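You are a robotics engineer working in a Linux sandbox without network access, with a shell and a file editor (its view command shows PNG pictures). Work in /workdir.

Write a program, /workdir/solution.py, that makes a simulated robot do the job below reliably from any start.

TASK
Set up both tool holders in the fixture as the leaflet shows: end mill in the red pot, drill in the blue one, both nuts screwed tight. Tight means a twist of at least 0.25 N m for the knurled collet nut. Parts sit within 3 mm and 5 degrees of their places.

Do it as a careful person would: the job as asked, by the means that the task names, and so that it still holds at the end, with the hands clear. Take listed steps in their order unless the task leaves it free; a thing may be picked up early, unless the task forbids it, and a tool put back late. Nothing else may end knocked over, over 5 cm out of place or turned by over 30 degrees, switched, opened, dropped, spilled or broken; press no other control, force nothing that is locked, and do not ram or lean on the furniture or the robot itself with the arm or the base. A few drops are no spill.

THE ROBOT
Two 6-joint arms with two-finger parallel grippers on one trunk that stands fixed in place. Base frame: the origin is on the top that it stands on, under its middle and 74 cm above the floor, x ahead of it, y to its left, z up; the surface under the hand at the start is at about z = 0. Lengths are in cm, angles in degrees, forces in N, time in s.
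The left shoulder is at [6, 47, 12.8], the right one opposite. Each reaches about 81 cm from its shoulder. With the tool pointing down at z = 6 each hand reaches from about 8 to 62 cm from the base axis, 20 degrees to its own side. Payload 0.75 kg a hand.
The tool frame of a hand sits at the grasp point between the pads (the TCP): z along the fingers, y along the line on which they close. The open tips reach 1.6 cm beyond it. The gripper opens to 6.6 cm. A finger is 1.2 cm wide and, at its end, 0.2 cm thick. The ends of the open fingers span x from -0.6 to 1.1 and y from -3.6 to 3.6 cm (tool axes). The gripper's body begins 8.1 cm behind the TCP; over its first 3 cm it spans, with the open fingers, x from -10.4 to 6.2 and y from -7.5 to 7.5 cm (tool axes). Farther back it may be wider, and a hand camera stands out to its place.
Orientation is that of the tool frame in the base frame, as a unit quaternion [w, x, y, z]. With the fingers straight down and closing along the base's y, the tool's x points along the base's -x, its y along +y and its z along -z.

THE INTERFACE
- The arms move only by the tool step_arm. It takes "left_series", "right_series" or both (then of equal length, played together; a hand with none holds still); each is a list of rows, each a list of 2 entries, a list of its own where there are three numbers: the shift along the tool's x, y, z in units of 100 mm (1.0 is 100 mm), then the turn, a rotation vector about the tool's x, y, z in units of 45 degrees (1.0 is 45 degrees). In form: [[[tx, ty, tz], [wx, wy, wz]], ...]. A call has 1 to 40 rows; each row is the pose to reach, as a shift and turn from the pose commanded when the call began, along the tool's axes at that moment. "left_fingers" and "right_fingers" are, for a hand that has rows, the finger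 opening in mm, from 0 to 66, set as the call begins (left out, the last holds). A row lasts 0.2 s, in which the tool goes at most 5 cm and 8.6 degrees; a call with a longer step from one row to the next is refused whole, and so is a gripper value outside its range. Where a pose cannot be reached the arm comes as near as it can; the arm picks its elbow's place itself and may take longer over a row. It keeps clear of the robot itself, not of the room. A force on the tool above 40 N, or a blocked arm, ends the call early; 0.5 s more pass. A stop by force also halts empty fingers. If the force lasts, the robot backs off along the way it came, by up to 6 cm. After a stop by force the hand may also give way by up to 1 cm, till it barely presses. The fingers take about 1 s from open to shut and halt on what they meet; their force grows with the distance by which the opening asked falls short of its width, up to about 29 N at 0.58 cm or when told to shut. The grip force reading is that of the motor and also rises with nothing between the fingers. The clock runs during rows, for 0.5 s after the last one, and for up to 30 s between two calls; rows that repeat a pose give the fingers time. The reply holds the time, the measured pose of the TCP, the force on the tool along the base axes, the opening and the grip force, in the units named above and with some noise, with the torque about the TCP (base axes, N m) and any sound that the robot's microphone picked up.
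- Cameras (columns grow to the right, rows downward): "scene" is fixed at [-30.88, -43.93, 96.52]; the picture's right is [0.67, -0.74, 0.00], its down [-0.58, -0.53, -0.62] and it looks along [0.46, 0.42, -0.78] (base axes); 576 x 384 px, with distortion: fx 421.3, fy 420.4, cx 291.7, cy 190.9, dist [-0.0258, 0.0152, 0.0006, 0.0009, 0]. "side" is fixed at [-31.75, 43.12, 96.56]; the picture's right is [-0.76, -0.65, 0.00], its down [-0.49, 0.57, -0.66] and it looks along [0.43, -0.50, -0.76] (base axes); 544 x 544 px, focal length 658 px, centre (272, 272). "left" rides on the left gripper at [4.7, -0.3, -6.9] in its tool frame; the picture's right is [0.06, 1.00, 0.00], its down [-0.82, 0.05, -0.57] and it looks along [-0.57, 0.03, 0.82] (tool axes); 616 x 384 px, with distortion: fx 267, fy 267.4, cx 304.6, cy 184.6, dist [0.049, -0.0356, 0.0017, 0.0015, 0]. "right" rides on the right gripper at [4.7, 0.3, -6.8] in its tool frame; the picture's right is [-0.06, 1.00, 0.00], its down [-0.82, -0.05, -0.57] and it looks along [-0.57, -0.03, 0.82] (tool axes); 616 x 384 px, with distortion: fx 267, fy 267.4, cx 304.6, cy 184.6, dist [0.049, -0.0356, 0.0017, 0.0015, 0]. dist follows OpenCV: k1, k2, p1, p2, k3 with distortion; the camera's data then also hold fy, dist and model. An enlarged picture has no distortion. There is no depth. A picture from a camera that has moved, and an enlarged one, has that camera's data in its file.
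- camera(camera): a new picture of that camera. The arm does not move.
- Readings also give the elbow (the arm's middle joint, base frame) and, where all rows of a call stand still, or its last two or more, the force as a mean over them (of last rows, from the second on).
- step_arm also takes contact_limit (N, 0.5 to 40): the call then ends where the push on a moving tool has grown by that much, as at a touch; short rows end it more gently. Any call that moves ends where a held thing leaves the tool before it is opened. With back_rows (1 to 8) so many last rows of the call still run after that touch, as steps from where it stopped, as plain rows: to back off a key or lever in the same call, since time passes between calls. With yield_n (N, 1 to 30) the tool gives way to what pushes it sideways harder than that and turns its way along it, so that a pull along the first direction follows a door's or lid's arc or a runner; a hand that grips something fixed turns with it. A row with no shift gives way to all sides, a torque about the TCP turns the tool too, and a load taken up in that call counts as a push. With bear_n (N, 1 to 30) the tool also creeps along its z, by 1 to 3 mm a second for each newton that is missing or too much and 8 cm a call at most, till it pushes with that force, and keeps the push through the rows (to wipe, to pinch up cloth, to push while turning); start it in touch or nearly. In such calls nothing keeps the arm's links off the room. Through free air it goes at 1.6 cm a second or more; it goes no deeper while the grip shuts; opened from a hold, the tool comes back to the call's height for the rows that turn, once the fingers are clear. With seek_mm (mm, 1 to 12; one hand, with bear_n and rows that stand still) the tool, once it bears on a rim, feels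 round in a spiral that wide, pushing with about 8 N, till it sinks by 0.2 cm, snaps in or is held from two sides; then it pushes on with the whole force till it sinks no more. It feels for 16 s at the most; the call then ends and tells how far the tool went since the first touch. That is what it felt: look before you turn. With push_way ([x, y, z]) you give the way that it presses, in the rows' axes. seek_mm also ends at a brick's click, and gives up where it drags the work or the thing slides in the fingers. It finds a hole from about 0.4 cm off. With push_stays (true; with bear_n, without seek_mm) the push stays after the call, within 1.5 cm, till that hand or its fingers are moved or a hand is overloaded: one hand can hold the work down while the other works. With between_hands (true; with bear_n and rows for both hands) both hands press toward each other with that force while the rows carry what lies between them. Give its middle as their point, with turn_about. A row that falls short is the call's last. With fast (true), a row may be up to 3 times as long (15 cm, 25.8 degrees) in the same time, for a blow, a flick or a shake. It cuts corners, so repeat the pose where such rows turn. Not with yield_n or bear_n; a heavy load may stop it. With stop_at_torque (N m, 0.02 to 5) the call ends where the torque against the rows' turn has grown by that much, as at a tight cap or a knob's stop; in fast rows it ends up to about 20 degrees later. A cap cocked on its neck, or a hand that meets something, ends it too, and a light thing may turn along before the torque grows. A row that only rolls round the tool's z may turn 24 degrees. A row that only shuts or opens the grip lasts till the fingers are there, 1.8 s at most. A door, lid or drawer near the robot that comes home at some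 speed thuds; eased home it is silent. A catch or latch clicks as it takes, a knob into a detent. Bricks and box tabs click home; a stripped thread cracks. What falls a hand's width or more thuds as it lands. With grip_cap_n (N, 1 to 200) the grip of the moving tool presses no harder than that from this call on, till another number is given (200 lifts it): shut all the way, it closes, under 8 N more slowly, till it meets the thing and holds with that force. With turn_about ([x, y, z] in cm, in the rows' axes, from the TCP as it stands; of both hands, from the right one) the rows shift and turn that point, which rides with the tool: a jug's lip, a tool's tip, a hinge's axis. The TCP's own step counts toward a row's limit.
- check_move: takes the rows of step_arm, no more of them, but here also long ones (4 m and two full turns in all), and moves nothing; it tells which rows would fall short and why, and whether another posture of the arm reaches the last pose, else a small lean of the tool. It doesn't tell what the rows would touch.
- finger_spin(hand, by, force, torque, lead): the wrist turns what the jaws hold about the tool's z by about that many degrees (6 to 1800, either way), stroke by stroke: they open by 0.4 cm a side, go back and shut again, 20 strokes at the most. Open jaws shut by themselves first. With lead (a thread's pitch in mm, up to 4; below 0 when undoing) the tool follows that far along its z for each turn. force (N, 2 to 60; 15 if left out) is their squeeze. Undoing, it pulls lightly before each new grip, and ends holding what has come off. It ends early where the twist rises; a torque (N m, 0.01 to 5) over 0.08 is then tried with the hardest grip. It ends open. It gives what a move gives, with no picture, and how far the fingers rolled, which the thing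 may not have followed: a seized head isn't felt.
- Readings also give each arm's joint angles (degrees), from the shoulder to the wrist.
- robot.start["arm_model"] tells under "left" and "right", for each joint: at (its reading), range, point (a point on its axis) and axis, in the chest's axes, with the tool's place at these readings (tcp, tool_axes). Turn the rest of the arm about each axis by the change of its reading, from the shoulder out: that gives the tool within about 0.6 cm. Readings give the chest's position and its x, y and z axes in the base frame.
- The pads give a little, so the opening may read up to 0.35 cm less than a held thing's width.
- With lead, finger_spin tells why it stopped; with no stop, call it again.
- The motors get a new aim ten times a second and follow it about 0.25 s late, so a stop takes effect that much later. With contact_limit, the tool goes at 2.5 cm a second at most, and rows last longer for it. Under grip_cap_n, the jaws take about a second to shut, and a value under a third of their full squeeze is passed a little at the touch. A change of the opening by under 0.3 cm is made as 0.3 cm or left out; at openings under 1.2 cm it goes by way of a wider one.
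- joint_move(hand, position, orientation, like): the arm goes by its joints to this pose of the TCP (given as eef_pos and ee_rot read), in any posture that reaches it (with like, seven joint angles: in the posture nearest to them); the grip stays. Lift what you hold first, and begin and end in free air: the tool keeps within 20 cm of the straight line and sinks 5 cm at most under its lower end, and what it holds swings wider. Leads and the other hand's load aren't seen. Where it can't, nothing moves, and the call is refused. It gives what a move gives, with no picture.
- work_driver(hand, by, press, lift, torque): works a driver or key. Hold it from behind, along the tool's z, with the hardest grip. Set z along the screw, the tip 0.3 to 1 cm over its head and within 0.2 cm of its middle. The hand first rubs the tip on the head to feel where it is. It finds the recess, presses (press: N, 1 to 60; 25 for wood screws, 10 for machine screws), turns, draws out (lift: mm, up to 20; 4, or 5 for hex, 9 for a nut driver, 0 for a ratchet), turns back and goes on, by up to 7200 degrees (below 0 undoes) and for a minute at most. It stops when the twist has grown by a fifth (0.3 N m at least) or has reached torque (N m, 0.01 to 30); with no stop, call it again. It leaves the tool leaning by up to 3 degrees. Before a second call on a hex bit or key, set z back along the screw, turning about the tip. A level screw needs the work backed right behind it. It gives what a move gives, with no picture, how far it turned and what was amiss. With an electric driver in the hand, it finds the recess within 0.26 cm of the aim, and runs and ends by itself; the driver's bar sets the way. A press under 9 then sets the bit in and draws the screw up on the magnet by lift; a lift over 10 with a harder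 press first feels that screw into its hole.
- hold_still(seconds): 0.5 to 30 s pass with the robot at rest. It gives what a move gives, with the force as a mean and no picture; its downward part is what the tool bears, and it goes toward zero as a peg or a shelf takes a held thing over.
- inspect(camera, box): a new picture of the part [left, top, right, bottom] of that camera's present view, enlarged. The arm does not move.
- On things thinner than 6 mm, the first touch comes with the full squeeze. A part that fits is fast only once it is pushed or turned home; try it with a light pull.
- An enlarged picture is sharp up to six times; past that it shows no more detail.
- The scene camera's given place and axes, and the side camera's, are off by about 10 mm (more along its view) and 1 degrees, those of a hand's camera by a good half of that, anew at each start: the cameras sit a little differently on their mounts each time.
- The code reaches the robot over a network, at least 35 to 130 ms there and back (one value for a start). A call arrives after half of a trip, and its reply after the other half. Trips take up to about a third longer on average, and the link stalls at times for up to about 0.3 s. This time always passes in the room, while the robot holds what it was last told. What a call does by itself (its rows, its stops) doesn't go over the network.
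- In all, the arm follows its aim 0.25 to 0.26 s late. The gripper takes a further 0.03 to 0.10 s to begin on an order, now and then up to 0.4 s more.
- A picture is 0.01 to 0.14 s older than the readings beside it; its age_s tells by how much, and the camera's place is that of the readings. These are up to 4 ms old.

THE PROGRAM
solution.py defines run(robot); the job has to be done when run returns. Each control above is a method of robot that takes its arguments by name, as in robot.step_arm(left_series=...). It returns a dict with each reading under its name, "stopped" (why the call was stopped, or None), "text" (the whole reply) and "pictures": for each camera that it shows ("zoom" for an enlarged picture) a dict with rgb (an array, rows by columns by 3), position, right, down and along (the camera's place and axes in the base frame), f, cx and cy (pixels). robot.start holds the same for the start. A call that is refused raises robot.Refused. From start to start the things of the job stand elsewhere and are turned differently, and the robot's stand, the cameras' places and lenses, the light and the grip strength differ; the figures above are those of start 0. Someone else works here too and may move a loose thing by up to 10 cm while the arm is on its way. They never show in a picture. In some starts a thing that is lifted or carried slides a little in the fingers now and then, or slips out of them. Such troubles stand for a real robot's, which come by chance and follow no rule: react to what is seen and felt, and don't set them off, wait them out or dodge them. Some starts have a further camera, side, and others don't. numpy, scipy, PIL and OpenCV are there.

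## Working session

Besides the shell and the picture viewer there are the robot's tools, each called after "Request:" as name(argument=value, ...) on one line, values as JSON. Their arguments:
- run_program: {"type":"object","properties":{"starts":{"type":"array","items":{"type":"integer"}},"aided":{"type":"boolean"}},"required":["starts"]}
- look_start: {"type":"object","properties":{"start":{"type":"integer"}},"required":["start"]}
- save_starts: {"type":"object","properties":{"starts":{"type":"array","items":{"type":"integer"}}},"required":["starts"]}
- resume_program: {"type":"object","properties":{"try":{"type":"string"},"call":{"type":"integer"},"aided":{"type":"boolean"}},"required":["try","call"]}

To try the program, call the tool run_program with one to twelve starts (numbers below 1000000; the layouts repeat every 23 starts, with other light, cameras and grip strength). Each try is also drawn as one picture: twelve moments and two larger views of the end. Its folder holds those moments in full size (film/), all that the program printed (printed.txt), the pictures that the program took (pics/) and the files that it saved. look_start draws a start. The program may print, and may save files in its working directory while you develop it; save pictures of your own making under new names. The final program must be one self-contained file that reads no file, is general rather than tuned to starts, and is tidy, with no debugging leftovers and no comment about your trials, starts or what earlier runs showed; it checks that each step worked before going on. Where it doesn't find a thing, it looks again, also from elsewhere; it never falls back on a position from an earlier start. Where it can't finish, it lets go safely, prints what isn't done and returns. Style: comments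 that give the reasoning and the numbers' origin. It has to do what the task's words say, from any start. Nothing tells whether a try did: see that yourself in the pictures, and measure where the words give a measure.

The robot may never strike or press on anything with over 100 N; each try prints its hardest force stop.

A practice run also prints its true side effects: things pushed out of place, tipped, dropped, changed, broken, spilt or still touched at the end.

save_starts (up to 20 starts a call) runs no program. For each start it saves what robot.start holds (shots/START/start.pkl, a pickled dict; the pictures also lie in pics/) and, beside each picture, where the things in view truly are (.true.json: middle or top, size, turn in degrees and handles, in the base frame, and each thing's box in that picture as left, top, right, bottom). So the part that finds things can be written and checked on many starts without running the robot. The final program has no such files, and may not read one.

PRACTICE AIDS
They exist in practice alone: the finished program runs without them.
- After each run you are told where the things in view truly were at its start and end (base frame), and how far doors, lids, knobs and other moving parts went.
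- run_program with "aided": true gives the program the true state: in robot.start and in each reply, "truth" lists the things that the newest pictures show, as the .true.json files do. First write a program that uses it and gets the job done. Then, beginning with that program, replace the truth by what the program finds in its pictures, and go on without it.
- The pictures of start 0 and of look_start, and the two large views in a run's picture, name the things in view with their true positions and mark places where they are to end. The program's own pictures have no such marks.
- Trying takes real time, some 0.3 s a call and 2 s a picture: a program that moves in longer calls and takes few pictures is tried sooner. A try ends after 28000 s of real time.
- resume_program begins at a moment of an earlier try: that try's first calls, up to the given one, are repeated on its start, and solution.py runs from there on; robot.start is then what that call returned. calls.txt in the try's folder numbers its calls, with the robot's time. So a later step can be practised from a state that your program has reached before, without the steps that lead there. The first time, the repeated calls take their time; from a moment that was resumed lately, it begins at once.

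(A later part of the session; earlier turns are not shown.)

```bash
cd /workdir; cat src/00_head.py src/10_geom.py src/20_solids.py src/25_shapes.py
```

```text
"""Set up two tool holders in the tightening fixture, in the order of the leaflet.

Lengths are in cm and angles in radians unless a name or comment says otherwise. A pose is a
4x4 matrix. The world frame is the robot's base frame, with the table top at z = 0.
"""
from collections import namedtuple
from functools import cached_property, lru_cache
from itertools import product

import cv2
import numpy as np
from scipy.spatial import ConvexHull
from scipy.spatial.transform import Rotation

DEG = np.pi / 180
X, Y, Z = np.eye(3)
RNG = np.random.default_rng(0)
# ---------------------------------------------------------------------------------------------
# Poses. All of these take stacks of arguments as well as single ones.
# ---------------------------------------------------------------------------------------------

def unit(v):
    return v / (np.linalg.norm(v, axis=-1, keepdims=True) + 1e-12)


def pose(shift=(0, 0, 0), turn=(0, 0, 0)):
    """The pose with this origin and this rotation vector."""
    shift, turn = np.broadcast_arrays(np.asarray(shift, float), np.asarray(turn, float))
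    T = np.zeros(shift.shape[:-1] + (4, 4))
    R = Rotation.from_rotvec(turn.reshape(-1, 3).copy()).as_matrix()
    T[..., :3, :3] = R.reshape(shift.shape + (3,))
    T[..., :3, 3] = shift
    T[..., 3, 3] = 1
    return T


def spin(axis, angle):
    return pose(turn=np.multiply.outer(angle, axis))


def twist(x):
    """The pose for six numbers: a shift and a rotation vector."""
    return pose(x[..., :3], x[..., 3:])


def untwist(T):
    turn = Rotation.from_matrix(T[..., :3, :3].reshape(-1, 3, 3)).as_rotvec()
    return np.concatenate([T[..., :3, 3], turn.reshape(T.shape[:-2] + (3,))], -1)


def inverse(T):
    out = T.copy()
    out[..., :3, :3] = np.swapaxes(T[..., :3, :3], -1, -2)
    out[..., :3, 3:] = -out[..., :3, :3] @ T[..., :3, 3:]
    return out


def rotate(T, vectors):
    return np.asarray(vectors, float) @ np.swapaxes(T[..., :3, :3], -1, -2)


def place(T, points):
    """Points, given in the frame T, in the frame that T is given in."""
    points = np.asarray(points, float)
    return rotate(T, points) + (T[..., None, :3, 3] if points.ndim > 1 else T[..., :3, 3])


def aligning(a, b):
    """The smallest turn that takes direction a to direction b."""
    axis = np.cross(a, b)
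    return pose(turn=unit(axis) * np.arctan2(np.linalg.norm(axis), a @ b))


def angle_between(a, b):
    return np.arccos(np.clip((unit(a) * unit(b)).sum(-1), -1, 1))


def heading(v):
    return np.arctan2(v[..., 1], v[..., 0])


def wrap(angle, period=2 * np.pi):
    return (angle + period / 2) % period - period / 2


def grid(*axes):
    return np.stack(np.meshgrid(*axes, indexing='ij'), -1).reshape(-1, len(axes))
# ---------------------------------------------------------------------------------------------
# Solids. One description serves to predict pictures, to fit edges and to keep clear.
# ---------------------------------------------------------------------------------------------

# How each surface looks next to the table top, which cancels a camera's gain and colour cast:
# mean and spread of log(red/green), log(blue/green) and log brightness, less the table's.
PAINTS = {
    'table': ((0.00, 0.00, -0.05), (0.04, 0.03, 0.28)),
    'steel': ((0.24, 0.09, 0.30), (0.05, 0.04, 0.45)),
    'mirror': ((0.22, 0.05, -0.05), (0.10, 0.07, 0.35)),  # upright steel, showing what is below
    'black': ((0.24, 0.11, -0.75), (0.06, 0.05, 0.38)),
    'cream': ((0.31, -0.05, 0.35), (0.03, 0.03, 0.35)),
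    'red': ((1.05, -0.02, -0.55), (0.35, 0.08, 0.38)),
    'blue': ((-0.20, 0.55, -0.50), (0.26, 0.20, 0.35)),
    'gold': ((0.37, -0.50, -0.10), (0.10, 0.22, 0.30)),
    'violet': ((0.28, 0.16, -0.40), (0.06, 0.07, 0.33)),
    # The last three may show any colour in places: the leaflet has pictures of the parts on it.
    'paper': ((0.27, 0.06, 0.40), (0.03, 0.03, 0.35)),
    'bore': ((0.26, 0.07, -0.50), (0.06, 0.10, 0.60)),
    'other': ((0.22, 0.08, -0.20), (0.15, 0.15, 0.80)),
}
PAINT = {name: i for i, name in enumerate(PAINTS)}


def line_points(a, b, step):
    """Rows of point and direction along a straight edge."""
    count = int(np.clip(np.linalg.norm(b - a) / step, 1, 30))
    along = (np.arange(count)[:, None] + 0.5) / count
    return np.c_[a + along * (b - a), np.tile(unit(b - a), (count, 1))]


class Hull:
    """The convex hull of some corners."""
    cone = (0, 0, 1e3, 0)

    def __init__(self, paint, corners):
        self.paint = paint
        self.corners = np.array(corners, float)
        self.planes = np.unique(ConvexHull(self.corners).equations.round(6), axis=0)

    def creases(self, step):
        on = np.abs(self.corners @ self.planes[:, :3].T + self.planes[:, 3]) < 1e-3
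        return [line_points(self.corners[i], self.corners[j], step)
                for i in range(len(on)) for j in range(i) if (on[i] & on[j]).sum() > 1]

    def limbs(self, eye, step):
        return []


def block(paint, xs, ys, zs):
    return Hull(paint, grid(xs, ys, zs))


class Drum:
    """An upright cone or cylinder from (z, radius) low to high, perhaps cut off by a plane."""

    def __init__(self, paint, low, high, x=0.0, y=0.0, cut=None, rims=(True, True)):
        self.paint, self.ends, self.rims = paint, (low, high), rims
        slope = (high[1] - low[1]) / (high[0] - low[0])
        self.cone = (x, y, low[1] - slope * low[0], slope)
        self.planes = np.array([(0, 0, -1, low[0]), (0, 0, 1, -high[0])] + ([cut] if cut else []))
        self.corners = np.vstack([grid((x - r, x + r), (y - r, y + r), (z,)) for z, r in self.ends])

    def rim(self, end, angles):
        z, r = self.ends[end]
        c, s = np.cos(angles), np.sin(angles)
        return np.c_[self.cone[0] + r * c, self.cone[1] + r * s, 0 * c + z, -s, c, 0 * c]

    def uncut(self, rows):
        return rows[(rows[:, :3] @ self.planes[:, :3].T + self.planes[:, 3] < 1e-6).all(1)]

    def creases(self, step):
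        counts = [max(int(2 * np.pi * r / step), 8) for z, r in self.ends]
        rows = [self.uncut(self.rim(end, np.arange(n) * 2 * np.pi / n))
                for end, n in enumerate(counts) if self.rims[end]]
        if len(self.planes) > 2 and rows:
            cut = self.planes[2]
            angles = heading(cut) + np.arccos(-cut[3] / self.ends[0][1]) * np.array([1, -1])
            (a, b), (c, d) = self.rim(0, angles)[:, :3], self.rim(1, angles)[:, :3]
            rows += [line_points(*ends, step / 2) for ends in ((a, b), (c, d), (a, c), (b, d))]
        return rows

    def limbs(self, eye, step):
        """The two lines where rays from the eye graze the mantle."""
        x, y, radius, slope = self.cone
        off = eye - (x, y, 0)
        cosine = (radius + slope * eye[2]) / (np.hypot(off[0], off[1]) + 1e-9)
        if abs(cosine) >= 1 or self.ends[1][0] - self.ends[0][0] < step / 2:
            return []
        angles = heading(off) + np.arccos(cosine) * np.array([1, -1])
        return [self.uncut(line_points(a[:3], b[:3], step))
                for a, b in zip(self.rim(0, angles), self.rim(1, angles))]


def lathe(paint, profile, **more):
    """Drums along a profile of (z, radius) corners."""
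    return [Drum(paint, a, b, rims=(i == 0 or profile[i - 1][0] == a[0], True), **more)
            for i, (a, b) in enumerate(zip(profile, profile[1:])) if b[0] > a[0]]


def mouth(paint, z, radius, **more):
    """The opening of a bore, which for the eye is a disc on the face."""
    return Drum(paint, (z - 0.004, radius), (z + 0.004, radius), rims=(False, True), **more)


def sphere_points(count):
    i = np.arange(count) + 0.5
    z, angle = 1 - 2 * i / count, i * np.pi * (3 - 5 ** 0.5)
    return np.c_[np.sqrt(1 - z * z) * np.cos(angle), np.sqrt(1 - z * z) * np.sin(angle), z]


BEARINGS = sphere_points(160)  # 16 degrees apart: a solid looks much the same within that.


class Solid:
    """A union of convex pieces; step is the spacing of the points along its edges."""

    def __init__(self, pieces, step=0.5):
        self.pieces, self.step = pieces, step
        sides = max(len(p.planes) for p in pieces)
        planes = np.array([np.resize(p.planes, (sides, 4)) for p in pieces])
        self.normals = planes[..., :3].transpose(1, 2, 0)
        self.offsets = planes[..., 3].T[:, None]
        self.cones = np.array([p.cone for p in pieces], float).T
        self.paints = np.array([PAINT[p.paint] for p in pieces])
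        corners = np.vstack([p.corners for p in pieces])
        self.low, self.high = corners.min(0), corners.max(0)
        self.middle = (self.low + self.high) / 2
        self.radius = np.linalg.norm(self.high - self.middle)

    def gap(self, points):
        """Distance from the surface, below 0 inside; it errs on the small side off corners."""
        gaps = np.linalg.norm(points - np.clip(points, self.low, self.high), axis=-1)
        near = gaps < 4
        P = points[near]
        x, y, radius, slope = self.cones
        mantle = np.hypot(P[:, :1] - x, P[:, 1:2] - y) - radius - slope * P[:, 2:]
        faces = (P @ self.normals + self.offsets).max(0)
        exact = np.maximum(faces, mantle / np.hypot(1, slope)).min(1)
        gaps[near] = np.where(gaps[near] > 0, np.maximum(exact, gaps[near]), exact)
        return gaps

    def cast(self, eye, rays, shrink=0.0):
        """Distance to the first hit along each unit ray (inf for none), and the paint there."""
        depth, paint = np.full(len(rays), np.inf), np.zeros(len(rays), int)
        off = self.middle - eye
        near = off @ off - np.maximum(rays @ off, 0) ** 2 < self.radius ** 2
        D = rays[near]
        rate = D @ self.normals + 1e-12
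        t = -((eye @ self.normals)[:, None] + self.offsets + shrink) / rate
        enter = np.where(rate < 0, t, -np.inf).max(0)
        leave = np.where(rate > 0, t, np.inf).min(0)
        x, y, radius, slope = self.cones
        x, y, radius = eye[0] - x, eye[1] - y, radius + slope * eye[2] - shrink
        widen = slope * D[:, 2:]
        a = D[:, :1] ** 2 + D[:, 1:2] ** 2 - widen ** 2 + 1e-12
        b = x * D[:, :1] + y * D[:, 1:2] - radius * widen
        square = b * b - a * (x * x + y * y - radius ** 2)
        root = np.sqrt(np.maximum(square, 0))
        enter = np.maximum(enter, np.where((a > 0) | (widen > 0), (-b - root) / a, -np.inf))
        leave = np.minimum(leave, np.where((a > 0) | (widen < 0), (-b + root) / a, np.inf))
        enter[(enter >= leave) | (leave < 0)] = np.inf
        depth[near], paint[near] = enter.min(1), self.paints[enter.argmin(1)]
        return depth, paint

    @cached_property
    def creases(self):
        return np.vstack([rows for p in self.pieces for rows in p.creases(self.step)])

    def hides(self, eye, points):
        reach = np.linalg.norm(points - eye, axis=1)
        return self.cast(eye, unit(points - eye), shrink=0.012)[0] < reach

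    def outline(self, eye):
        """Rows of point and direction on the edges that are seen from the eye."""
        limbs = [rows for p in self.pieces for rows in p.limbs(eye, self.step)]
        rows = np.vstack([self.creases] + limbs)
        return rows[~self.hides(eye, rows[:, :3])]

    @cached_property
    def glimpses(self):
        """From each bearing: 64 surface points, their paints, 64 edge rows and the area shown."""
        out = []
        for bearing in BEARINGS:
            eye = self.middle + bearing * max(20, 3 * self.radius)
            side = unit(np.cross(bearing, Z if abs(bearing[2]) < 0.99 else X))
            axes = np.array([side, np.cross(bearing, side)])
            spread = (grid(*zip(self.low, self.high)) - self.middle) @ axes.T
            size = spread.max(0) * 1.1
            rays = unit(self.middle + (grid(*[np.linspace(-1, 1, 24)] * 2) * size) @ axes - eye)
            depth, paint = self.cast(eye, rays)
            hit = np.flatnonzero(depth < np.inf)
            pick = np.resize(RNG.permutation(hit), 64)
            edges = self.outline(eye)
            out.append((eye + rays[pick] * depth[pick, None], paint[pick],
                        edges[np.resize(RNG.permutation(len(edges)), 64)],
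                        size.prod() * len(hit)))
        points, paints, edges, area = map(np.array, zip(*out))
        return points, paints, edges, area / area.mean()


class Thing:
    """A solid at a pose in the world."""

    def __init__(self, solid, T=np.eye(4)):
        self.solid, self.T = solid, T

    @property
    def middle(self):
        return place(self.T, self.solid.middle)

    def gap(self, points):
        return self.solid.gap(place(inverse(self.T), points))

    def cast(self, eye, rays):
        back = inverse(self.T)
        return self.solid.cast(place(back, eye), rotate(back, rays))

    def hides(self, eye, points):
        back = inverse(self.T)
        return self.solid.hides(place(back, eye), place(back, points))
# ---------------------------------------------------------------------------------------------
# The things of the job. Sizes were measured by fitting these solids to close-up pictures.
# A turned part has its z along its axis, with z = 0 at the end that goes down.
# ---------------------------------------------------------------------------------------------

POT_X = {'red': -4.5, 'blue': 4.5}


def make_fixture():
    """A plate with a label, and two pots, each with a coloured band and two keys along x."""
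    pieces = [block('black', (-9.98, 9.98), (-5.5, 5.5), (0.34, 1.47)),
              block('paper', (-3.23, 3.23), (-5.07, -3.73), (1.466, 1.474))]
    for colour, x in POT_X.items():
        pieces += [Drum('mirror', (1.47, 3.1), (5.45, 3.1), x),
                   Drum(colour, (5.45, 3.1), (8.25, 3.1), x, rims=(False, True)),
                   Drum('steel', (8.25, 3.1), (8.95, 3.1), x, rims=(False, True)),
                   mouth('bore', 8.95, 1.6, x=x)]
        pieces += [block('black', (x + s * 1.8, x + s * 2.85), (-0.71, 0.71), (8.95, 9.9))
                   for s in (1, -1)]
    return Solid(pieces, 0.6)


def make_holder():
    """Pull stud, 7:24 taper, grooved flange with two slots along x, and threaded nose."""
    pieces = lathe('black', [(0, 0.22), (0.33, 0.55), (0.55, 0.55), (0.75, 0.35), (1.86, 0.35),
                             (1.86, 0.74), (2.4, 0.74)])
    pieces += [Drum('steel', (2.4, 0.88), (7.23, 1.6)),
               Drum('black', (7.23, 1.6), (9.21, 1.6), rims=(False, False))]
    for cut in ((0, 1, 0, 0.8), (0, -1, 0, 0.8)):
        pieces += [Drum('black', (7.23, 2.3), (8.0, 2.3), cut=cut),
                   Drum('black', (8.0, 1.95), (8.71, 1.95), cut=cut, rims=(False, False)),
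                   Drum('black', (8.71, 2.3), (9.21, 2.3), cut=cut)]
    pieces += lathe('steel', [(9.21, 1.6), (11.45, 1.6), (12.9, 1.58)])
    return Solid(pieces + [mouth('bore', 12.9, 1.28)], 0.3)


def make_collet(colour, hole):
    """An 8 degree cone, a coloured band and a chamfered face."""
    return Solid([Drum('mirror', (0, 0.95), (2.24, 1.26), rims=(True, False)),
                  Drum(colour, (2.24, 1.265), (3.16, 1.265)),
                  Drum('steel', (3.16, 1.26), (3.4, 1.0), rims=(False, True)),
                  mouth('bore', 3.4, hole + 0.12), mouth('bore', 0, hole)], 0.15)


def make_cutter(paint, radius, length):
    """A plain shank and coated flutes, whose notched end has no clean rim."""
    return Solid([Drum('mirror', (0, radius), (4.3, radius)),
                  Drum(paint, (4.3, radius), (length, radius), rims=(False, False))], 0.15)


def make_nut():
    return Solid(lathe('black', [(0, 2.06), (1.93, 2.06), (2.4, 1.8)])
                 + [mouth('bore', 2.4, 0.956), mouth('bore', 0, 1.6)], 0.2)


def make_stand():
    pieces = [block('cream', (-4.52, 4.52), (-8.54, 8.54), (0.2, 1.17))]
    for y in (4.22, -4.22):
        pieces += [Drum('cream', (1.17, 2.3), (8.62, 2.3), y=y), mouth('bore', 8.62, 1.64, y=y)]
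    return Solid(pieces, 0.6)


def make_board():
    return Solid([block('cream', (-6.76, 6.76), (-9.51, 9.51), (0.3, 2.05))], 0.6)


def make_leaflet():
    """A card that faces -y and leans on a prop."""
    def sheet(*ends):
        return Hull('paper', [(x, y + d, z) for x in (-21.1, 21.1) for y, z in ends for d in (0, 0.2)])

    return Solid([sheet((-9.3, 0), (5.4, 26.6)), sheet((10.8, 0), (0.5, 17.4))], 1.5)


FIXTURE, HOLDER, NUT = make_fixture(), make_holder(), make_nut()
STAND, BOARD, LEAFLET = make_stand(), make_board(), make_leaflet()
COLLETS = {'red': make_collet('red', 0.6), 'blue': make_collet('blue', 0.4)}
CUTTERS = {'red': make_cutter('violet', 0.6, 8.3), 'blue': make_cutter('gold', 0.4, 8.2)}

TABLE = Thing(Solid([block('table', (-22, 58), (-65, 58), (-5, 0))]))
# What is fixed round the robot: the two walls, the lamp on the left one, the mast between the
# arms and the arms' own feet. All as seen by the fixed cameras, rounded outward.
ROOM = [Thing(Solid([piece])) for piece in (
    block('other', (-60, 70), (56.5, 70), (0, 100)),
    block('other', (56.5, 70), (-100, 70), (0, 100)),
    block('other', (-14, 0), (50, 58), (40, 100)),
    Drum('other', (0, 4.7), (5, 4.7)),
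    Drum('other', (5, 4.2), (11, 3.2)),
    Hull('other', np.vstack([grid((-3.2, 1.8), (-2.3, 2.3), (9,)), grid((-19, -13), (-3, 3), (57,))])),
    block('other', (-20, -1), (-9, 9), (58, 78)))]
FEET = [Thing(Solid([Drum('other', (0, 10.3), (1, 10.3)), Drum('other', (1, 6.5), (10, 6.5)),
                     block('other', (-21, -6), (-5.5, 5.5), (0, 5.5))]), pose((6, y, 0)))
        for y in (47, -47)]


def finger_corners(back):
    """Cross-section of the +y finger, that far behind its tip, for a shut gripper."""
    return grid((-0.1 - 0.364 * back, 0.9 + 0.196 * back), (0.101 * back, 0.169 + 0.445 * back), (1.6 - back,))


def make_fingers(opening):
    corners = np.vstack([finger_corners(0), finger_corners(8)]) + (0, opening / 2, 0)
    flare = grid((-1, 2.3), (0.6, 5.5), (-3.6, -6)) + (0, opening / 2, 0)
    return Solid([Hull('black', c * (1, s, 1)) for s in (1, -1) for c in (corners, flare)])


class FingerEdges:
    """The finger edges that the hand's camera sees sharply, for finding where the camera sits."""
    middle = np.zeros(3)

    def __init__(self, opening):
        tip = finger_corners(0)
        lines = [(tip[0], tip[2]), (tip[0], finger_corners(5)[0]), (tip[3], finger_corners(2.5)[3])]
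        self.rows = np.vstack([line_points(*((np.array(ends) + (0, opening / 2, 0)) * (1, s, 1)), 0.15)
                               for ends in lines for s in (1, -1)])

    def outline(self, eye):
        return self.rows
```

```bash
cd /workdir; cat src/30_vision.py
```

```text
# ---------------------------------------------------------------------------------------------
# Seeing: colours say roughly where a solid is, edges say exactly where.
# ---------------------------------------------------------------------------------------------

def colour_features(rgb):
    """log(red/green), log(blue/green) and log brightness, at half size to calm the grain."""
    log = np.log(cv2.pyrDown(rgb.astype(np.float32)) + 4)
    return np.dstack([log[..., 0] - log[..., 1], log[..., 2] - log[..., 1], log.mean(-1)])


def table_colour(features, otherwise):
    """Features of the green table top, if a twentieth of the picture shows it."""
    green = (features[..., 0] < -0.14) & (features[..., 1] < 0.1) & (features[..., 2] > 3.6)
    return np.median(features[green], 0) if green.mean() > 0.05 else otherwise


class View:
    """A picture from a hand's camera, made free of distortion."""

    def __init__(self, picture, arm):
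        self.arm, self.q, self.opening, self.load = arm, arm.q, arm.opening, arm.load
        self.f, self.centre = picture['f'], np.array([picture['cx'], picture['cy']])
        self.rgb = np.ascontiguousarray(picture['rgb'])
        if picture.get('dist') is not None:
            lens, ideal = [np.array([[self.f, 0, self.centre[0]], [0, fy, self.centre[1]], [0, 0, 1]])
                           for fy in (picture['fy'], self.f)]
            self.rgb = cv2.undistort(self.rgb, lens, np.array(picture['dist'], float), None, ideal)
        self.smooth = cv2.GaussianBlur(self.rgb.astype(np.float32), (0, 0), 0.8)
        self.size = np.array(self.rgb.shape[1::-1])
        # An edge has to stand well clear of this camera's grain (grey levels per pixel).
        slope = np.linalg.norm(self.smooth[:, 2:] - self.smooth[:, :-2], axis=2) / 2
        self.faint = max(2.0, 3 * np.median(slope))
        self.place()

    def place(self):
        """Take the camera's pose from the arm's present calibration."""
        self.tool = self.arm.tool_at(self.q, self.load)
        self.T = self.tool @ self.arm.mount
        self.eye = self.T[:3, 3]

    def project(self, points):
        """Pixels of points given in the camera's frame."""
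        return self.f * points[..., :2] / np.maximum(points[..., 2:], 1e-3) + self.centre

    def cells(self, points):
        """Row and column of points in the half-size maps, and which lie in the picture."""
        uv = self.project(points)
        inside = ((uv > 3) & (uv < self.size - 4)).all(-1)
        cell = (np.where(inside[..., None], uv, 0) / 2 + 0.5).astype(int)
        return cell[..., 1], cell[..., 0], inside

    @cached_property
    def rays(self):
        vu = grid(np.arange(0, self.size[1], 2), np.arange(0, self.size[0], 2))
        return unit(np.c_[(vu[:, ::-1] - self.centre) / self.f, np.ones(len(vu))])

    def as_map(self, values):
        return values.reshape((self.size[::-1] + 1) // 2)

    @cached_property
    def cover(self):
        """Distance to the hand's own fingers in each cell, their outline widened by 4 px."""
        mount = self.arm.mount
        depth = make_fingers(self.opening).cast(mount[:3, 3], rotate(mount, self.rays))[0]
        return cv2.erode(self.as_map(np.minimum(depth, 1e3)).astype(np.float32), np.ones((5, 5)))

    def shows(self, points):
        """Which points (camera frame) are in the picture and not behind a finger."""
        row, column, inside = self.cells(points)
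        return inside & (np.linalg.norm(points, axis=-1) < self.cover[row, column])

    @cached_property
    def likeness(self):
        """Log likelihood of each paint in each cell; a twentieth of the cells may be anything."""
        features = colour_features(self.rgb)
        features -= table_colour(features, self.arm.table_colour)
        maps = np.array([np.exp(-0.5 * (((features - mean) / spread) ** 2).sum(-1)) / np.prod(spread)
                         for mean, spread in PAINTS.values()])
        return np.log(maps + 0.05 * maps[PAINT['other']] + 0.05).astype(np.float32)

    def expect(self, known):
        """Work out how much better each paint explains each cell than the known things do."""
        rays = rotate(self.T, self.rays)
        depth, paint = np.full(len(rays), 1e3), np.full(len(rays), PAINT['other'])
        for thing in known:
            hit, colour = thing.cast(self.eye, rays)
            paint = np.where(hit < depth, colour, paint)
            depth = np.minimum(hit, depth)
        paint = self.as_map(paint)
        # A cell is explained by what is expected within one cell of it, or, 3 less well, by
        # anything at all.
        anything = self.likeness.max(0)
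        explained = anything - 3
        for index in np.unique(paint):
            near = cv2.dilate((paint == index).astype(np.uint8), np.ones((3, 3))) > 0
            like = self.likeness[index] if index < PAINT['paper'] else anything - 0.7
            explained = np.where(near, np.maximum(explained, like), explained)
        self.evidence = np.clip(self.likeness - explained, -3, 3) / 3
        self.depth = np.minimum(self.as_map(depth) + 0.2, self.cover)

    @cached_property
    def edge_distance(self):
        """For 8 edge directions, the distance in px from each cell to the nearest such edge."""
        gx, gy = (cv2.Sobel(self.smooth, cv2.CV_32F, *order) / 8 for order in ((1, 0), (0, 1)))
        channel = (gx * gx + gy * gy).argmax(-1)[..., None]
        gx, gy = (np.take_along_axis(g, channel, -1)[..., 0] for g in (gx, gy))
        edge = cv2.Canny((gx * 40).astype(np.int16), (gy * 40).astype(np.int16),
                         25 * self.faint, 50 * self.faint, L2gradient=True) > 0
        sector = np.arctan2(gx, -gy) / np.pi * 8
        masks = [~(edge & (np.abs(wrap(sector - k, 8)) < 0.85)) for k in range(8)]
        return np.array([cv2.distanceTransform(mask.astype(np.uint8), cv2.DIST_L2, 3)
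                         for mask in masks]).clip(0, 30).astype(np.float16)

    def glimpse(self, solid, local):
        """For poses in the camera's frame: the colour evidence at the solid's 64 points, which
        of these show, their paints, its 64 edge rows, and the area that it turns to the camera."""
        bearing = ((inverse(local)[:, :3, 3] - solid.middle) @ BEARINGS.T).argmax(1)
        points, paints, edges, area = (part[bearing] for part in solid.glimpses)
        points = place(local, points)
        row, column, seen = self.cells(points)
        seen &= np.linalg.norm(points, axis=-1) < self.depth[row, column]
        return self.evidence[paints, row, column] * seen, seen, paints, edges, area

    def rate(self, solid, poses, reach=None):
        """How well the solid fits here at each pose, from -1 to 1: by colour, and by edges
        within reach px if that is given. What is hidden or out of the picture counts 0."""
        local = inverse(self.T) @ poses
        evidence, _, _, edges, area = self.glimpse(solid, local)
        score = evidence.mean(1) * area
        if reach is None:
            return score
        points = place(local, edges[..., :3])
        row, column, seen = self.cells(points)
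        seen &= np.linalg.norm(points, axis=-1) < self.depth[row, column] + 0.2
        uv = self.project(points)
        along = self.project(points + 0.01 * rotate(local, edges[..., 3:])) - uv
        sector = np.round(heading(along) / np.pi * 8).astype(int) % 8
        uv = np.where(seen[..., None], uv + 0.5, 0).astype(int)
        near = 1 - np.minimum(self.edge_distance[sector, uv[..., 1], uv[..., 0]] / reach, 1)
        return (score + 2 * ((near - 0.25) * seen).mean(1)) / 2

    def edge_offsets(self, uv, normals, reach):
        """Distance along each normal to the likeliest edge within reach px, nan for none."""
        steps = np.arange(-reach - 1, reach + 1.01, 0.5)
        lines = uv[:, None] + normals[:, None] * steps[:, None]
        aside = normals[:, None, ::-1] * (1.5, -1.5)
        profile = sum(cv2.remap(self.smooth, (lines + k * aside).astype(np.float32), None,
                                cv2.INTER_LINEAR, borderMode=cv2.BORDER_REPLICATE)
                      for k in (-1, 0, 1)) / 3
        slope = np.linalg.norm(profile[:, 2:] - profile[:, :-2], axis=2)
        before, here, after = slope[:, :-2], slope[:, 1:-1], slope[:, 2:]
        peak = (here >= before) & (here > after) & (here > self.faint)
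        merit = peak * np.minimum(here, 20) * np.exp(-0.5 * (steps[2:-2] / (0.6 * reach)) ** 2)
        best = np.arange(len(uv)), merit.argmax(1)
        bend = np.minimum(before + after - 2 * here, -1e-6)[best]
        offset = steps[2:-2][best[1]] + 0.25 * (before - after)[best] / bend
        return np.where(merit[best] > 0, offset, np.nan)

    def edge_errors(self, solid, T, others, reach):
        """For the solid's visible edge points: px to the picture's edges, and how these change
        with a twist of the solid about its middle, along the world's axes."""
        rows = solid.outline(place(inverse(T), self.eye))
        world = place(T, rows[:, :3])
        local = place(inverse(self.T), world)
        seen = self.shows(local) if others is not None else self.cells(local)[2]
        for thing in others or ():
            seen[seen] = ~thing.hides(self.eye, world[seen])
        if not seen.any():
            return np.zeros(0), np.zeros((0, 6))
        world, local = world[seen], local[seen]
        uv = self.project(local)
        along = unit(self.project(local + 0.01 * rotate(inverse(self.T) @ T, rows[seen, 3:])) - uv)
        normals = along[:, ::-1] * (1, -1)
        slope = np.c_[normals, -(normals * local[:, :2]).sum(1) / local[:, 2]] * self.f / local[:, 2:]
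        slope = rotate(self.T, slope)
        lever = world - place(T, solid.middle)
        return self.edge_offsets(uv, normals, reach), np.c_[slope, np.cross(lever, slope)]


def nudged(solid, T, x):
    """The pose T after the twists x about the solid's middle, along the world's axes."""
    middle = pose(place(T, solid.middle))
    return middle @ twist(x) @ inverse(middle) @ T


def rate(solid, poses, views, reach=None):
    return sum(view.rate(solid, poses, reach) for view in views)


def agreement(solid, T, views, mark):
    """The mean evidence for the paint mark where the solid at T would show it; 0 if nowhere."""
    evidence, seen, paints = np.array(
        [view.glimpse(solid, inverse(view.T) @ T[None])[:3] for view in views]).swapaxes(0, 1)
    marked = seen * (paints == PAINT[mark])
    return (evidence * marked).sum() / (marked.sum() + 2)


def freedom(solid, T, frame, sizes):
    """A spread for the solid at T, from the sizes of its twists about another frame's axes."""
    axes = frame[:3, :3]
    lever = place(T, solid.middle) - frame[:3, 3]
    return np.block([[axes, np.cross(axes.T, lever).T], [np.zeros((3, 3)), axes]]) * sizes


def polish(solid, poses, views, spread):
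    """The best pose near the given ones, by random trials that close in on it round by round."""
    for reach, scale, keep in ((10, 1, 12), (7, 0.5, 8), (5, 0.25, 5), (4, 0.12, 3), (3, 0.06, 1)):
        parents = poses[RNG.integers(len(poses), size=400)]
        steps = RNG.normal(size=(400, 6)) @ spread.T * scale
        poses = np.concatenate([poses, nudged(solid, parents, steps)])
        scores = rate(solid, poses, views, reach)
        poses = poses[np.argsort(-scores)[:keep]]
    return poses[0], scores.max()


class Fit:
    """A solid's pose fitted to edges. The columns of spread are twists that it may be off by.

    support is the share of its visible edge points that lie within a pixel of a picture's edge,
    count their number, and weight the inverse covariance of the twist that the edges give."""

    def __init__(self, solid, guess, views, others, spread, reaches=(5, 4, 3, 2, 2)):
        prior = np.linalg.inv(spread @ spread.T)
        self.T, moved = guess, np.zeros(6)
        for reach in reaches:
            errors, slopes = map(np.concatenate, zip(
                *[view.edge_errors(solid, self.T, others, reach) for view in views]))
            found = np.isfinite(errors)
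            errors, slopes, step = errors[found], slopes[found], np.zeros(6)
            for _ in range(4):
                # Cauchy weights, as some matches are wrong. Neighbours err alike, so one point
                # is trusted to 1 px only, though it is found to about a quarter of that.
                trust = 1 / (1 + ((errors - slopes @ step) / (0.25 * reach)) ** 2)
                self.weight = slopes.T @ (trust[:, None] * slopes)
                step = np.linalg.solve(self.weight + prior, slopes.T @ (trust * errors) - prior @ moved)
            self.T, moved = nudged(solid, self.T, step), moved + step
        self.count = len(found)
        self.support = (np.abs(errors - slopes @ step) < 1).sum() / max(self.count, 1)


def resting(solid, heights, tilts=(0,), yaws=1):
    """Poses with the solid's middle over the origin at these heights, leaning by these degrees."""
    height, tilt, yaw = grid(heights, tilts, np.arange(yaws) * 2 * np.pi / yaws).T
    return pose(np.outer(height, Z)) @ spin(Z, yaw) @ spin(Y, tilt * DEG) @ pose(-solid.middle)


def search(solid, rests, spots, views, spread, count=3):
    """The best few poses for a solid, trying each rest at each spot (x, y).

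    Spots where the pictures show nothing new in the solid's colours are passed over."""
    paints = np.unique(solid.paints[solid.paints != PAINT['other']])
    heights = place(rests, solid.middle)[:, 2].round(1)
    novelty = [cv2.blur(view.evidence[paints].max(0), (3, 3)) for view in views]
    poses = []
    for height in np.unique(heights):
        points, hope = np.c_[spots, np.full(len(spots), height)], 0
        for view, novel in zip(views, novelty):
            local = place(inverse(view.T), points)
            row, column, seen = view.cells(local)
            seen &= np.linalg.norm(local, axis=1) < view.depth[row, column] + solid.radius / 3
            hope = hope + novel[row, column] * seen
        best = np.argsort(-hope)[:min((hope > 0).sum(), 4000 // (heights == height).sum())]
        poses.append((pose(points[best] * (1, 1, 0))[:, None] @ rests[heights == height]).reshape(-1, 4, 4))
    poses = np.concatenate(poses)
    if not len(poses):
        return []
    scores, middles, found = rate(solid, poses, views), place(poses, solid.middle), []
    while len(found) < count and len(poses):
        near = np.linalg.norm(middles - middles[scores.argmax()], axis=1) < 0.4 * solid.radius
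        T, score = polish(solid, poses[near][np.argsort(-scores[near])[:8]], views, spread)
        found.append((score, T))
        poses, scores, middles = poses[~near], scores[~near], middles[~near]
    return [T for _, T in sorted(found, key=lambda item: -item[0])]
```

```bash
cd /workdir; cat src/40_arm.py
```

```text
# ---------------------------------------------------------------------------------------------
# The arms. Lengths, ranges and joint order are those of robot.start["arm_model"].
# Joints: waist, shoulder, elbow, forearm roll, wrist pitch, wrist roll.
# ---------------------------------------------------------------------------------------------

UPPER_ARM, FOREARM, HAND = np.array([5.955, 0, 30]), 30.0, 20.0
JOINT_AXES = (2, 1, 1, 2, 1, 2)
LINKS = pose([(0, 0, 0), (0, 0, 0), UPPER_ARM, (0, 0, FOREARM), (0, 0, 0), (0, 0, 0)])
# The ranges, less 4 degrees so that an aim may lead the joint.
LOWEST = np.array([-171, -100, 6, -171, -101, -171]) * DEG
HIGHEST = np.array([171, 66, 174, 171, 122, 171]) * DEG
WIDE_OPEN = 6.6


def link_frames(q):
    """The frames of the six links and of the tool, seen from the shoulder."""
    frames, T = [], np.eye(4)
    for j, axis in enumerate(JOINT_AXES):
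        a, b = (axis + 1) % 3, (axis + 2) % 3
        link = np.tile(LINKS[j], q.shape[:-1] + (1, 1))
        link[..., a, a] = link[..., b, b] = np.cos(q[..., j])
        link[..., b, a] = np.sin(q[..., j])
        link[..., a, b] = -link[..., b, a]
        T = T @ link
        frames.append(T)
    return np.stack(frames + [T @ pose(HAND * Z)], -3)


def joint_angles(T):
    """Joints for tool poses seen from the shoulder, elbow up and wrist bent down; nan if too far."""
    wrist = T[..., :3, 3] - HAND * T[..., :3, 2]
    out, far = np.hypot(wrist[..., 0], wrist[..., 1]), np.linalg.norm(wrist, axis=-1)
    length, bend = np.linalg.norm(UPPER_ARM), np.arctan2(UPPER_ARM[0], UPPER_ARM[2])
    cosine = (far ** 2 + length ** 2 - FOREARM ** 2) / (2 * far * length)
    upper = np.arctan2(out, wrist[..., 2]) - np.arccos(np.clip(cosine, -1, 1))
    fore = np.arctan2(out - length * np.sin(upper), wrist[..., 2] - length * np.cos(upper))
    M = inverse(spin(Z, heading(wrist)) @ spin(Y, fore)) @ T
    q = np.stack([heading(wrist), upper - bend, fore - upper + bend, heading(M[..., :2, 2]),
                  np.arccos(np.clip(M[..., 2, 2], -1, 1)), np.arctan2(M[..., 2, 1], -M[..., 2, 0])], -1)
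    return np.where(np.abs(cosine)[..., None] < 1, q, np.nan)


def jacobian(frames):
    """Twist of the tool (shift of the TCP, turn) per radian of each joint, one joint a row."""
    axes = np.stack([frames[..., j, :3, axis] for j, axis in enumerate(JOINT_AXES)], -2)
    return np.concatenate([np.cross(axes, frames[..., 6:, :3, 3] - frames[..., :6, :3, 3]), axes], -1)


def gravity_torques(q, load):
    """N m on each joint. Link masses (kg) are rough; the calibration scales what they cause."""
    frames = link_frames(q)
    axes, torques = jacobian(frames)[..., 3:], 0
    for link, middle, mass in ((1, (3, 0, 21), 0.8), (2, (0, 0, 16), 0.75), (5, (-1, 0, 10), 0.8),
                               (5, (0, 0, HAND), load)):
        lever = place(frames[..., link, :, :], middle)[..., None, :] - frames[..., :6, :3, 3]
        arm = (np.cross(Z, lever) * axes).sum(-1) * (np.arange(6) <= link)
        torques = torques + 0.098 * np.asarray(mass)[..., None] * arm
    return torques


def told_camera(picture):
    axes = np.array([picture[axis] for axis in ('right', 'down', 'along')]).T
    return pose(picture['position'], Rotation.from_matrix(axes).as_rotvec())


def balls(points, radius):
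    points = np.asarray(points, float).reshape(-1, 3)
    return np.c_[points, np.full(len(points), radius)]


@lru_cache(maxsize=32)
def body_balls(opening):
    """Balls (x, y, z, radius) that cover the upper arm, the forearm and the hand, by frame."""
    upper = np.vstack([balls(grid((0,), (0,), (14, 18, 22, 26)), 2.2),
                       balls(grid((0, 3, 6), (-1.8, 1.8), (30,)), 2.2)])
    fore = balls(grid((0,), (0,), np.linspace(2, 30, 8)), 4)
    fingers = []
    for back in (0, 0.4, 0.8, 1.3, 1.9, 2.6, 3.4, 4.3, 5.3, 6.4, 7.5, 8.7):
        low, high = finger_corners(back)[[0, 3]]
        counts = np.ceil((high - low)[:2] / (0.5 + 0.15 * back)).astype(int) + 1
        section = grid(*map(np.linspace, low[:2], high[:2], counts), low[2:])
        fingers.append(section[((section == low) | (section == high))[:, :2].any(1)])
    fingers = np.vstack(fingers) + (0, opening / 2, 0)
    # The body is the box that the robot's description gives; then the wrist motor and the camera.
    body = grid(np.linspace(-9.2, 5, 9), np.linspace(-6.3, 6.3, 8), (-9.3, -11.5))
    hand = [balls([fingers, fingers * (1, -1, 1)], 0), balls(body, 1.2),
            balls(grid((-4, 0), (-2, 2), (-15, -19)), 4), balls(grid((5.4,), (-1, 1), (-7.9,)), 2.3)]
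    return {1: upper, 2: fore, 6: np.vstack(hand)}


class Arm:
    """One arm: what it reads, where it truly is, and how to make it go where it should.

    q always means joint readings. The readings are off by degrees, so true poses come from a
    model with joint offsets, give under load, and shifts of the foot and of the camera, which is
    fitted anew whenever the hand's camera sees the fixture."""

    # Expected sizes of the model's terms: offsets, give per N m, foot twist, camera twist.
    SPREAD = np.r_[[4 * DEG] * 6, np.array([0.01, 0.15, 0.2, 1, 1, 0.01]) * DEG,
                   [0.8] * 3, [0.7 * DEG] * 3, [0.04] * 3, [0.2 * DEG] * 3]

    def __init__(self, robot, side):
        self.robot, self.side = robot, side
        self.sign = 1 if side == 'left' else -1
        self.shoulder = pose((6, 47 * self.sign, 12.8))
        self.terms, self.sightings, self.load = np.zeros(24), [], 0.0
        self.read(robot.start)
        self.lose_aim()
        picture = robot.start['pictures'][side]
        self.told_mount = inverse(self.nominal(self.q)) @ told_camera(picture)
        self.seat = self.mount = self.told_mount
        self.table_colour = table_colour(colour_features(picture['rgb']), np.array([-0.27, -0.09, 4.4]))
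        self.first_view = View(picture, self)

    def nominal(self, q):
        return self.shoulder @ link_frames(q)[..., 6, :, :]

    def read(self, reply):
        """Take the readings. Joints and tool pose are both rounded, so they are averaged."""
        self.reply = reply
        q = np.delete(reply[self.side + '_joint angles'], 2) * DEG
        q *= np.where([1, 0, 0, 1, 0, 1], -self.sign, 1)
        frames = self.shoulder @ link_frames(q)
        turn = Rotation.from_quat(np.roll(reply[self.side + '_ee_rot'], -1))
        miss = np.r_[reply[self.side + '_eef_pos'] - frames[6, :3, 3],
                     (turn * Rotation.from_matrix(frames[6, :3, :3]).inv()).as_rotvec()]
        scale = 0.03 * DEG / np.r_[[0.01] * 3, [0.04 * DEG] * 3]
        J = jacobian(frames) * scale
        self.q = q + np.linalg.solve(J @ J.T + np.eye(6), J @ (miss * scale))
        self.opening = reply[self.side + '_grip_width']
        self.squeeze = reply[self.side + '_grasp_force']

    # -- where the arm truly is ---------------------------------------------------------------

    def frames_at(self, q, load, terms=None):
        terms = self.terms if terms is None else terms
        true = q + terms[..., :6] + terms[..., 6:12] * gravity_torques(q, load)
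        return (self.shoulder @ twist(terms[..., 12:18]))[..., None, :, :] @ link_frames(true)

    def tool_at(self, q, load):
        return self.frames_at(q, load)[..., 6, :, :]

    @property
    def tool(self):
        return self.tool_at(self.q, self.load)

    def solve(self, T):
        """The readings at which the tool truly is at T; nan where it cannot get there."""
        true = joint_angles(inverse(self.shoulder @ twist(self.terms[12:18])) @ T)
        q = true - self.terms[:6]
        for _ in range(2):
            q = true - self.terms[:6] - self.terms[6:12] * gravity_torques(q, self.load)
        # A nearly straight wrist would make the two roll joints whirl, so that is ruled out too.
        good = ((q > LOWEST) & (q < HIGHEST)).all(-1) & (q[..., 4] > 14 * DEG)
        return np.where(good[..., None], q, np.nan)

    def look(self, box=None):
        if box is None:
            reply = self.robot.camera(camera=self.side)
        else:
            reply = self.robot.inspect(camera=self.side, box=box)
        picture = reply['pictures'][self.side if box is None else 'zoom']
        # The joints creep a little at rest; the picture's own data say where they are now.
        self.q = joint_angles(inverse(self.shoulder) @ told_camera(picture) @ inverse(self.told_mount))
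        return View(picture, self)

    def find_mount(self, view):
        """Find where the camera sits on the hand, from the fingers in its picture."""
        edges, best = FingerEdges(view.opening), None
        # The mount is off by up to 1.5 cm, or 50 px, so the fit begins from the best of many shifts.
        shifts = grid(*[np.linspace(-1.6, 1.6, 17)] * 3)
        local = place(inverse(self.mount) @ pose(shifts), edges.rows[::3, :3])
        uv = view.project(local)
        along = view.project(local + 0.01 * rotate(inverse(self.mount), edges.rows[::3, 3:])) - uv
        u, v = np.moveaxis(np.clip(uv + 0.5, 0, view.size - 1).astype(int), -1, 0)
        distance = view.edge_distance[np.round(heading(along) / np.pi * 8).astype(int) % 8, v, u]
        for shift in shifts[np.argsort(np.minimum(distance, 8).mean(1, dtype=float))[:6]]:
            fit = Fit(edges, view.tool @ pose(shift), [view], None,
                      np.diag([0.5] * 3 + [0.4 * DEG] * 3), reaches=(8, 5, 3, 2, 2))
            best = fit if best is None or fit.support > best.support else best
        if best.support > 0.7:
            self.seat = self.mount = inverse(best.T) @ view.T
            view.place()
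        return best.support > 0.7

    def misfits(self, terms, stands):
        """For rows of model terms and fixture poses: the sightings' errors, in standard deviations.

        The model misses by about 0.5 mm and 0.15 degrees, but alike at like postures; so the
        newest sighting is trusted most, and the model is exact where the hand is now."""
        q, load, seen, covariance = map(np.array, zip(*self.sightings))
        apart = np.minimum(np.abs(q - q[-1]).max(1) / (20 * DEG), 1)
        apart[:-1] = np.maximum(apart[:-1], 0.4)
        miss = (0.1 + apart)[:, None] * np.r_[[0.05] * 3, [0.15 * DEG] * 3]
        whiten = np.linalg.inv(np.linalg.cholesky(covariance + miss[..., None] ** 2 * np.eye(6)))
        cameras = self.frames_at(q, load, terms)[..., 6, :, :] @ self.seat @ twist(terms[..., 18:])
        errors = (whiten @ untwist(inverse(cameras) @ stands @ inverse(seen))[..., None])[..., 0]
        # A sighting that is over 5 deviations off is probably wrong, and counts for less.
        return (errors / np.sqrt(1 + (errors[0] ** 2).sum(1) / 25)[:, None]).reshape(len(terms), -1)

    def add_sighting(self, view, fit):
        """Note the fixture's pose in the camera's frame, with the covariance of a twist there."""
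        lever = place(inverse(view.T), place(fit.T, FIXTURE.middle))
        R = view.T[:3, :3].T
        A = np.block([[R, np.cross(lever, R.T).T], [np.zeros((3, 3)), R]])
        covariance = A @ np.linalg.inv(fit.weight + np.eye(6) * 1e-2) @ A.T
        self.sightings.append((view.q, view.load, inverse(view.T) @ fit.T, covariance))

    # -- moving -------------------------------------------------------------------------------

    def lead(self, q, way):
        """How far the aims must lead the joints to drag them to q, each going its way (+1, -1).

        Measured with small steps: the soft servos sag with the torque on them, and friction,
        which grows with that torque, holds a joint till the aim is some tenths of a degree away."""
        torque = gravity_torques(q, self.load)
        sag = torque * (0, 0.2, 0.08, 0.4, 0.3, 0)
        band = np.array([0.16, 0.52, 0.1, 0.12, 0.19, 0.21]) + np.abs(torque) * (0, 0.09, 0.1, 0.09, 0, 0)
        return (way * band - sag) * DEG

    def lose_aim(self):
        """After a stop the robot's own aim is unknown; begin again from the likeliest."""
        self.way, self.moves = np.zeros(6), 0
        self.aim = self.q + self.lead(self.q, self.way)

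    def send(self, aims, opening=None, **options):
        """Play joint aims as rows. True unless the robot stopped early."""
        for first in range(0, len(aims), 40):
            chunk = aims[first:first + 40]
            steps = untwist(inverse(self.nominal(self.aim)) @ self.nominal(chunk))
            rows = (steps / np.repeat([10, 45 * DEG], 3)).reshape(-1, 2, 3).tolist()
            options[self.side + '_series'] = rows
            if opening is not None:
                options[self.side + '_fingers'] = float(np.clip(opening, 0, WIDE_OPEN) * 10)
            self.read(self.robot.step_arm(**options))
            if self.reply['stopped'] or 'out of reach' in self.reply['text']:
                self.lose_aim()
                return False
            self.aim = chunk[-1]
        return True

    def follow(self, path, speed=20.0, free=True, **options):
        """Go through the joint waypoints at up to speed cm/s. Rows count from the robot's own
        aim, which is never told: after a move through free air, the readings correct it."""
        path, aims = np.vstack([self.q, path]), [self.aim]
        moved = np.zeros(6, bool)
        for a, b in zip(path, path[1:]):
            moving = np.abs(b - a) > 0.02 * DEG
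            self.way, moved = np.where(moving, np.sign(b - a), self.way), moved | moving
            leg = np.linspace(a, b, 2 + int(np.abs(b - a).max() / (2 * DEG)))
            aims += list(np.where(moved, leg + self.lead(leg, self.way), self.aim))
        aims = np.array(aims)
        poses = self.nominal(aims)
        steps = untwist(inverse(poses[:-1]) @ poses[1:])
        # A row lasts 0.2 s and may turn 8.6 degrees; slow moves turn more slowly too.
        cost = np.maximum(np.linalg.norm(steps[:, :3], axis=1) / (0.2 * speed),
                          np.linalg.norm(steps[:, 3:], axis=1) / (min(7.5, 1.5 + 0.5 * speed) * DEG))
        cost = np.r_[0, np.cumsum(cost + 1e-9)]
        # Easing in and out keeps the soft arm and what hangs in the fingers from swinging.
        count = int(np.ceil(cost[-1])) + 2
        pace = np.minimum(np.minimum(np.arange(count), np.arange(count)[::-1]) + 1, 3) / 3
        times = np.r_[np.cumsum(pace) / pace.sum(), 1] * cost[-1]
        done = self.send(np.array([np.interp(times, cost, joint) for joint in aims.T]).T, **options)
        if done and free:
            self.moves += 1
            self.aim = self.aim - moved * (path[-1] - self.q) / min(self.moves + 0.1, 3)
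        return done

    def line(self, goal, start=None):
        """Joint waypoints along which the tool goes straight to the goal; nan where it cannot."""
        start = self.tool if start is None else start
        step = untwist(inverse(start) @ goal)
        count = 1 + int(max(np.linalg.norm(step[:3]) / 1.0, np.linalg.norm(step[3:]) / (4 * DEG)))
        return self.solve(start @ twist(np.linspace(0, 1, count + 1)[1:, None] * step))

    def nudge(self, joints, by):
        """Move some joints a little from where they are, and leave the others' aims alone."""
        self.aim = self.aim.copy()
        self.aim[joints] = (self.q + self.lead(self.q, self.way))[joints]
        q = self.q.copy()
        q[joints] += by
        return self.follow([q], speed=4, free=False)

    def settle(self, point, target, tolerance):
        """Bring a point that rides with the tool to the target. False if something holds it up.

        A joint that moves lands about 0.1 degrees off, so those with the shortest levers do the
        work: forearm roll and wrist pitch, and the shoulder only if the height is off."""
        for _ in range(8):
            frames = self.frames_at(self.q, self.load)
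            miss = target - place(frames[6], point)
            if np.linalg.norm(miss) > 1.0:
                return False
            count = 3 if abs(miss[2]) > 0.15 else 2
            if count == 2 and np.linalg.norm(miss[:2]) < tolerance:
                break
            frames[6] = frames[6] @ pose(point)
            joints = [3, 4, 1][:count]
            J = jacobian(frames)[joints, :count]
            if not self.nudge(joints, np.linalg.solve(J @ J.T + 4 * np.eye(count), J @ miss[:count])):
                return False
        return np.linalg.norm(target - place(self.tool, point)) < 0.3

    def fingers(self, opening, force=200):
        """Open to that many cm, or shut (0) with at most that many N."""
        return self.send(np.array([self.aim]), opening, grip_cap_n=force)

    def clearance(self, qs, things, opening=None, carried=None):
        """The least gap between arm and things at each of the postures qs.

        carried are more balls, in the tool's frame. The upper arm stands on the arm's own foot."""
        frames = self.frames_at(qs, self.load)
        body = dict(body_balls(round(self.opening if opening is None else opening, 1)))
        if carried is not None:
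            body[6] = np.vstack([body[6], carried])
        points = np.concatenate([place(frames[:, link], b[:, :3]) for link, b in body.items()], 1)
        radii = np.concatenate([b[:, 3] for b in body.values()])
        gaps = points[..., 2] - radii
        # The robot refuses to bring a hand within about 6 cm of its own upper arm's axis.
        hand = place(inverse(frames[:, 1]) @ frames[:, 6], body[6][:, :3])
        own = np.linalg.norm(hand - np.clip(hand[..., 2:], 0, 30) * Z, axis=-1) - body[6][:, 3] - 6
        gaps[:, 0] = np.minimum(gaps[:, 0], own.min(1))
        for thing in things:
            gaps = np.minimum(gaps, thing.gap(points.reshape(-1, 3)).reshape(len(qs), -1) - radii)
        return gaps.min(1)


def calibrate(arms, fixture, free):
    """Fit the arms' models to their sightings, and with free also the fixture's place."""
    spread = np.r_[np.tile(Arm.SPREAD, len(arms)), np.array([10, 10, 1]) * (1 if free else 1e-6)]
    x = np.r_[np.concatenate([arm.terms for arm in arms]), 0, 0, 0] / spread
    trials = 1e-4 * np.vstack([0 * x, np.eye(len(x))])[:, None]

    def unpack(x):
        values = x * spread
        stand = fixture.T @ pose(values[..., -3:] * (1, 1, 0), values[..., -3:] * Z)
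        return np.split(values[..., :-3], len(arms), -1), stand

    for _ in range(4):
        terms, stands = unpack(x + trials)
        errors = np.hstack([arm.misfits(own, stands) for arm, own in zip(arms, terms)])
        J = (errors[1:] - errors[0]) / 1e-4
        x = x - np.linalg.solve(J @ J.T + np.eye(len(x)), J @ errors[0] + x)
    terms, fixture.T = unpack(x)
    for arm, own in zip(arms, terms):
        arm.terms, arm.mount = own, arm.seat @ twist(own[18:])
```

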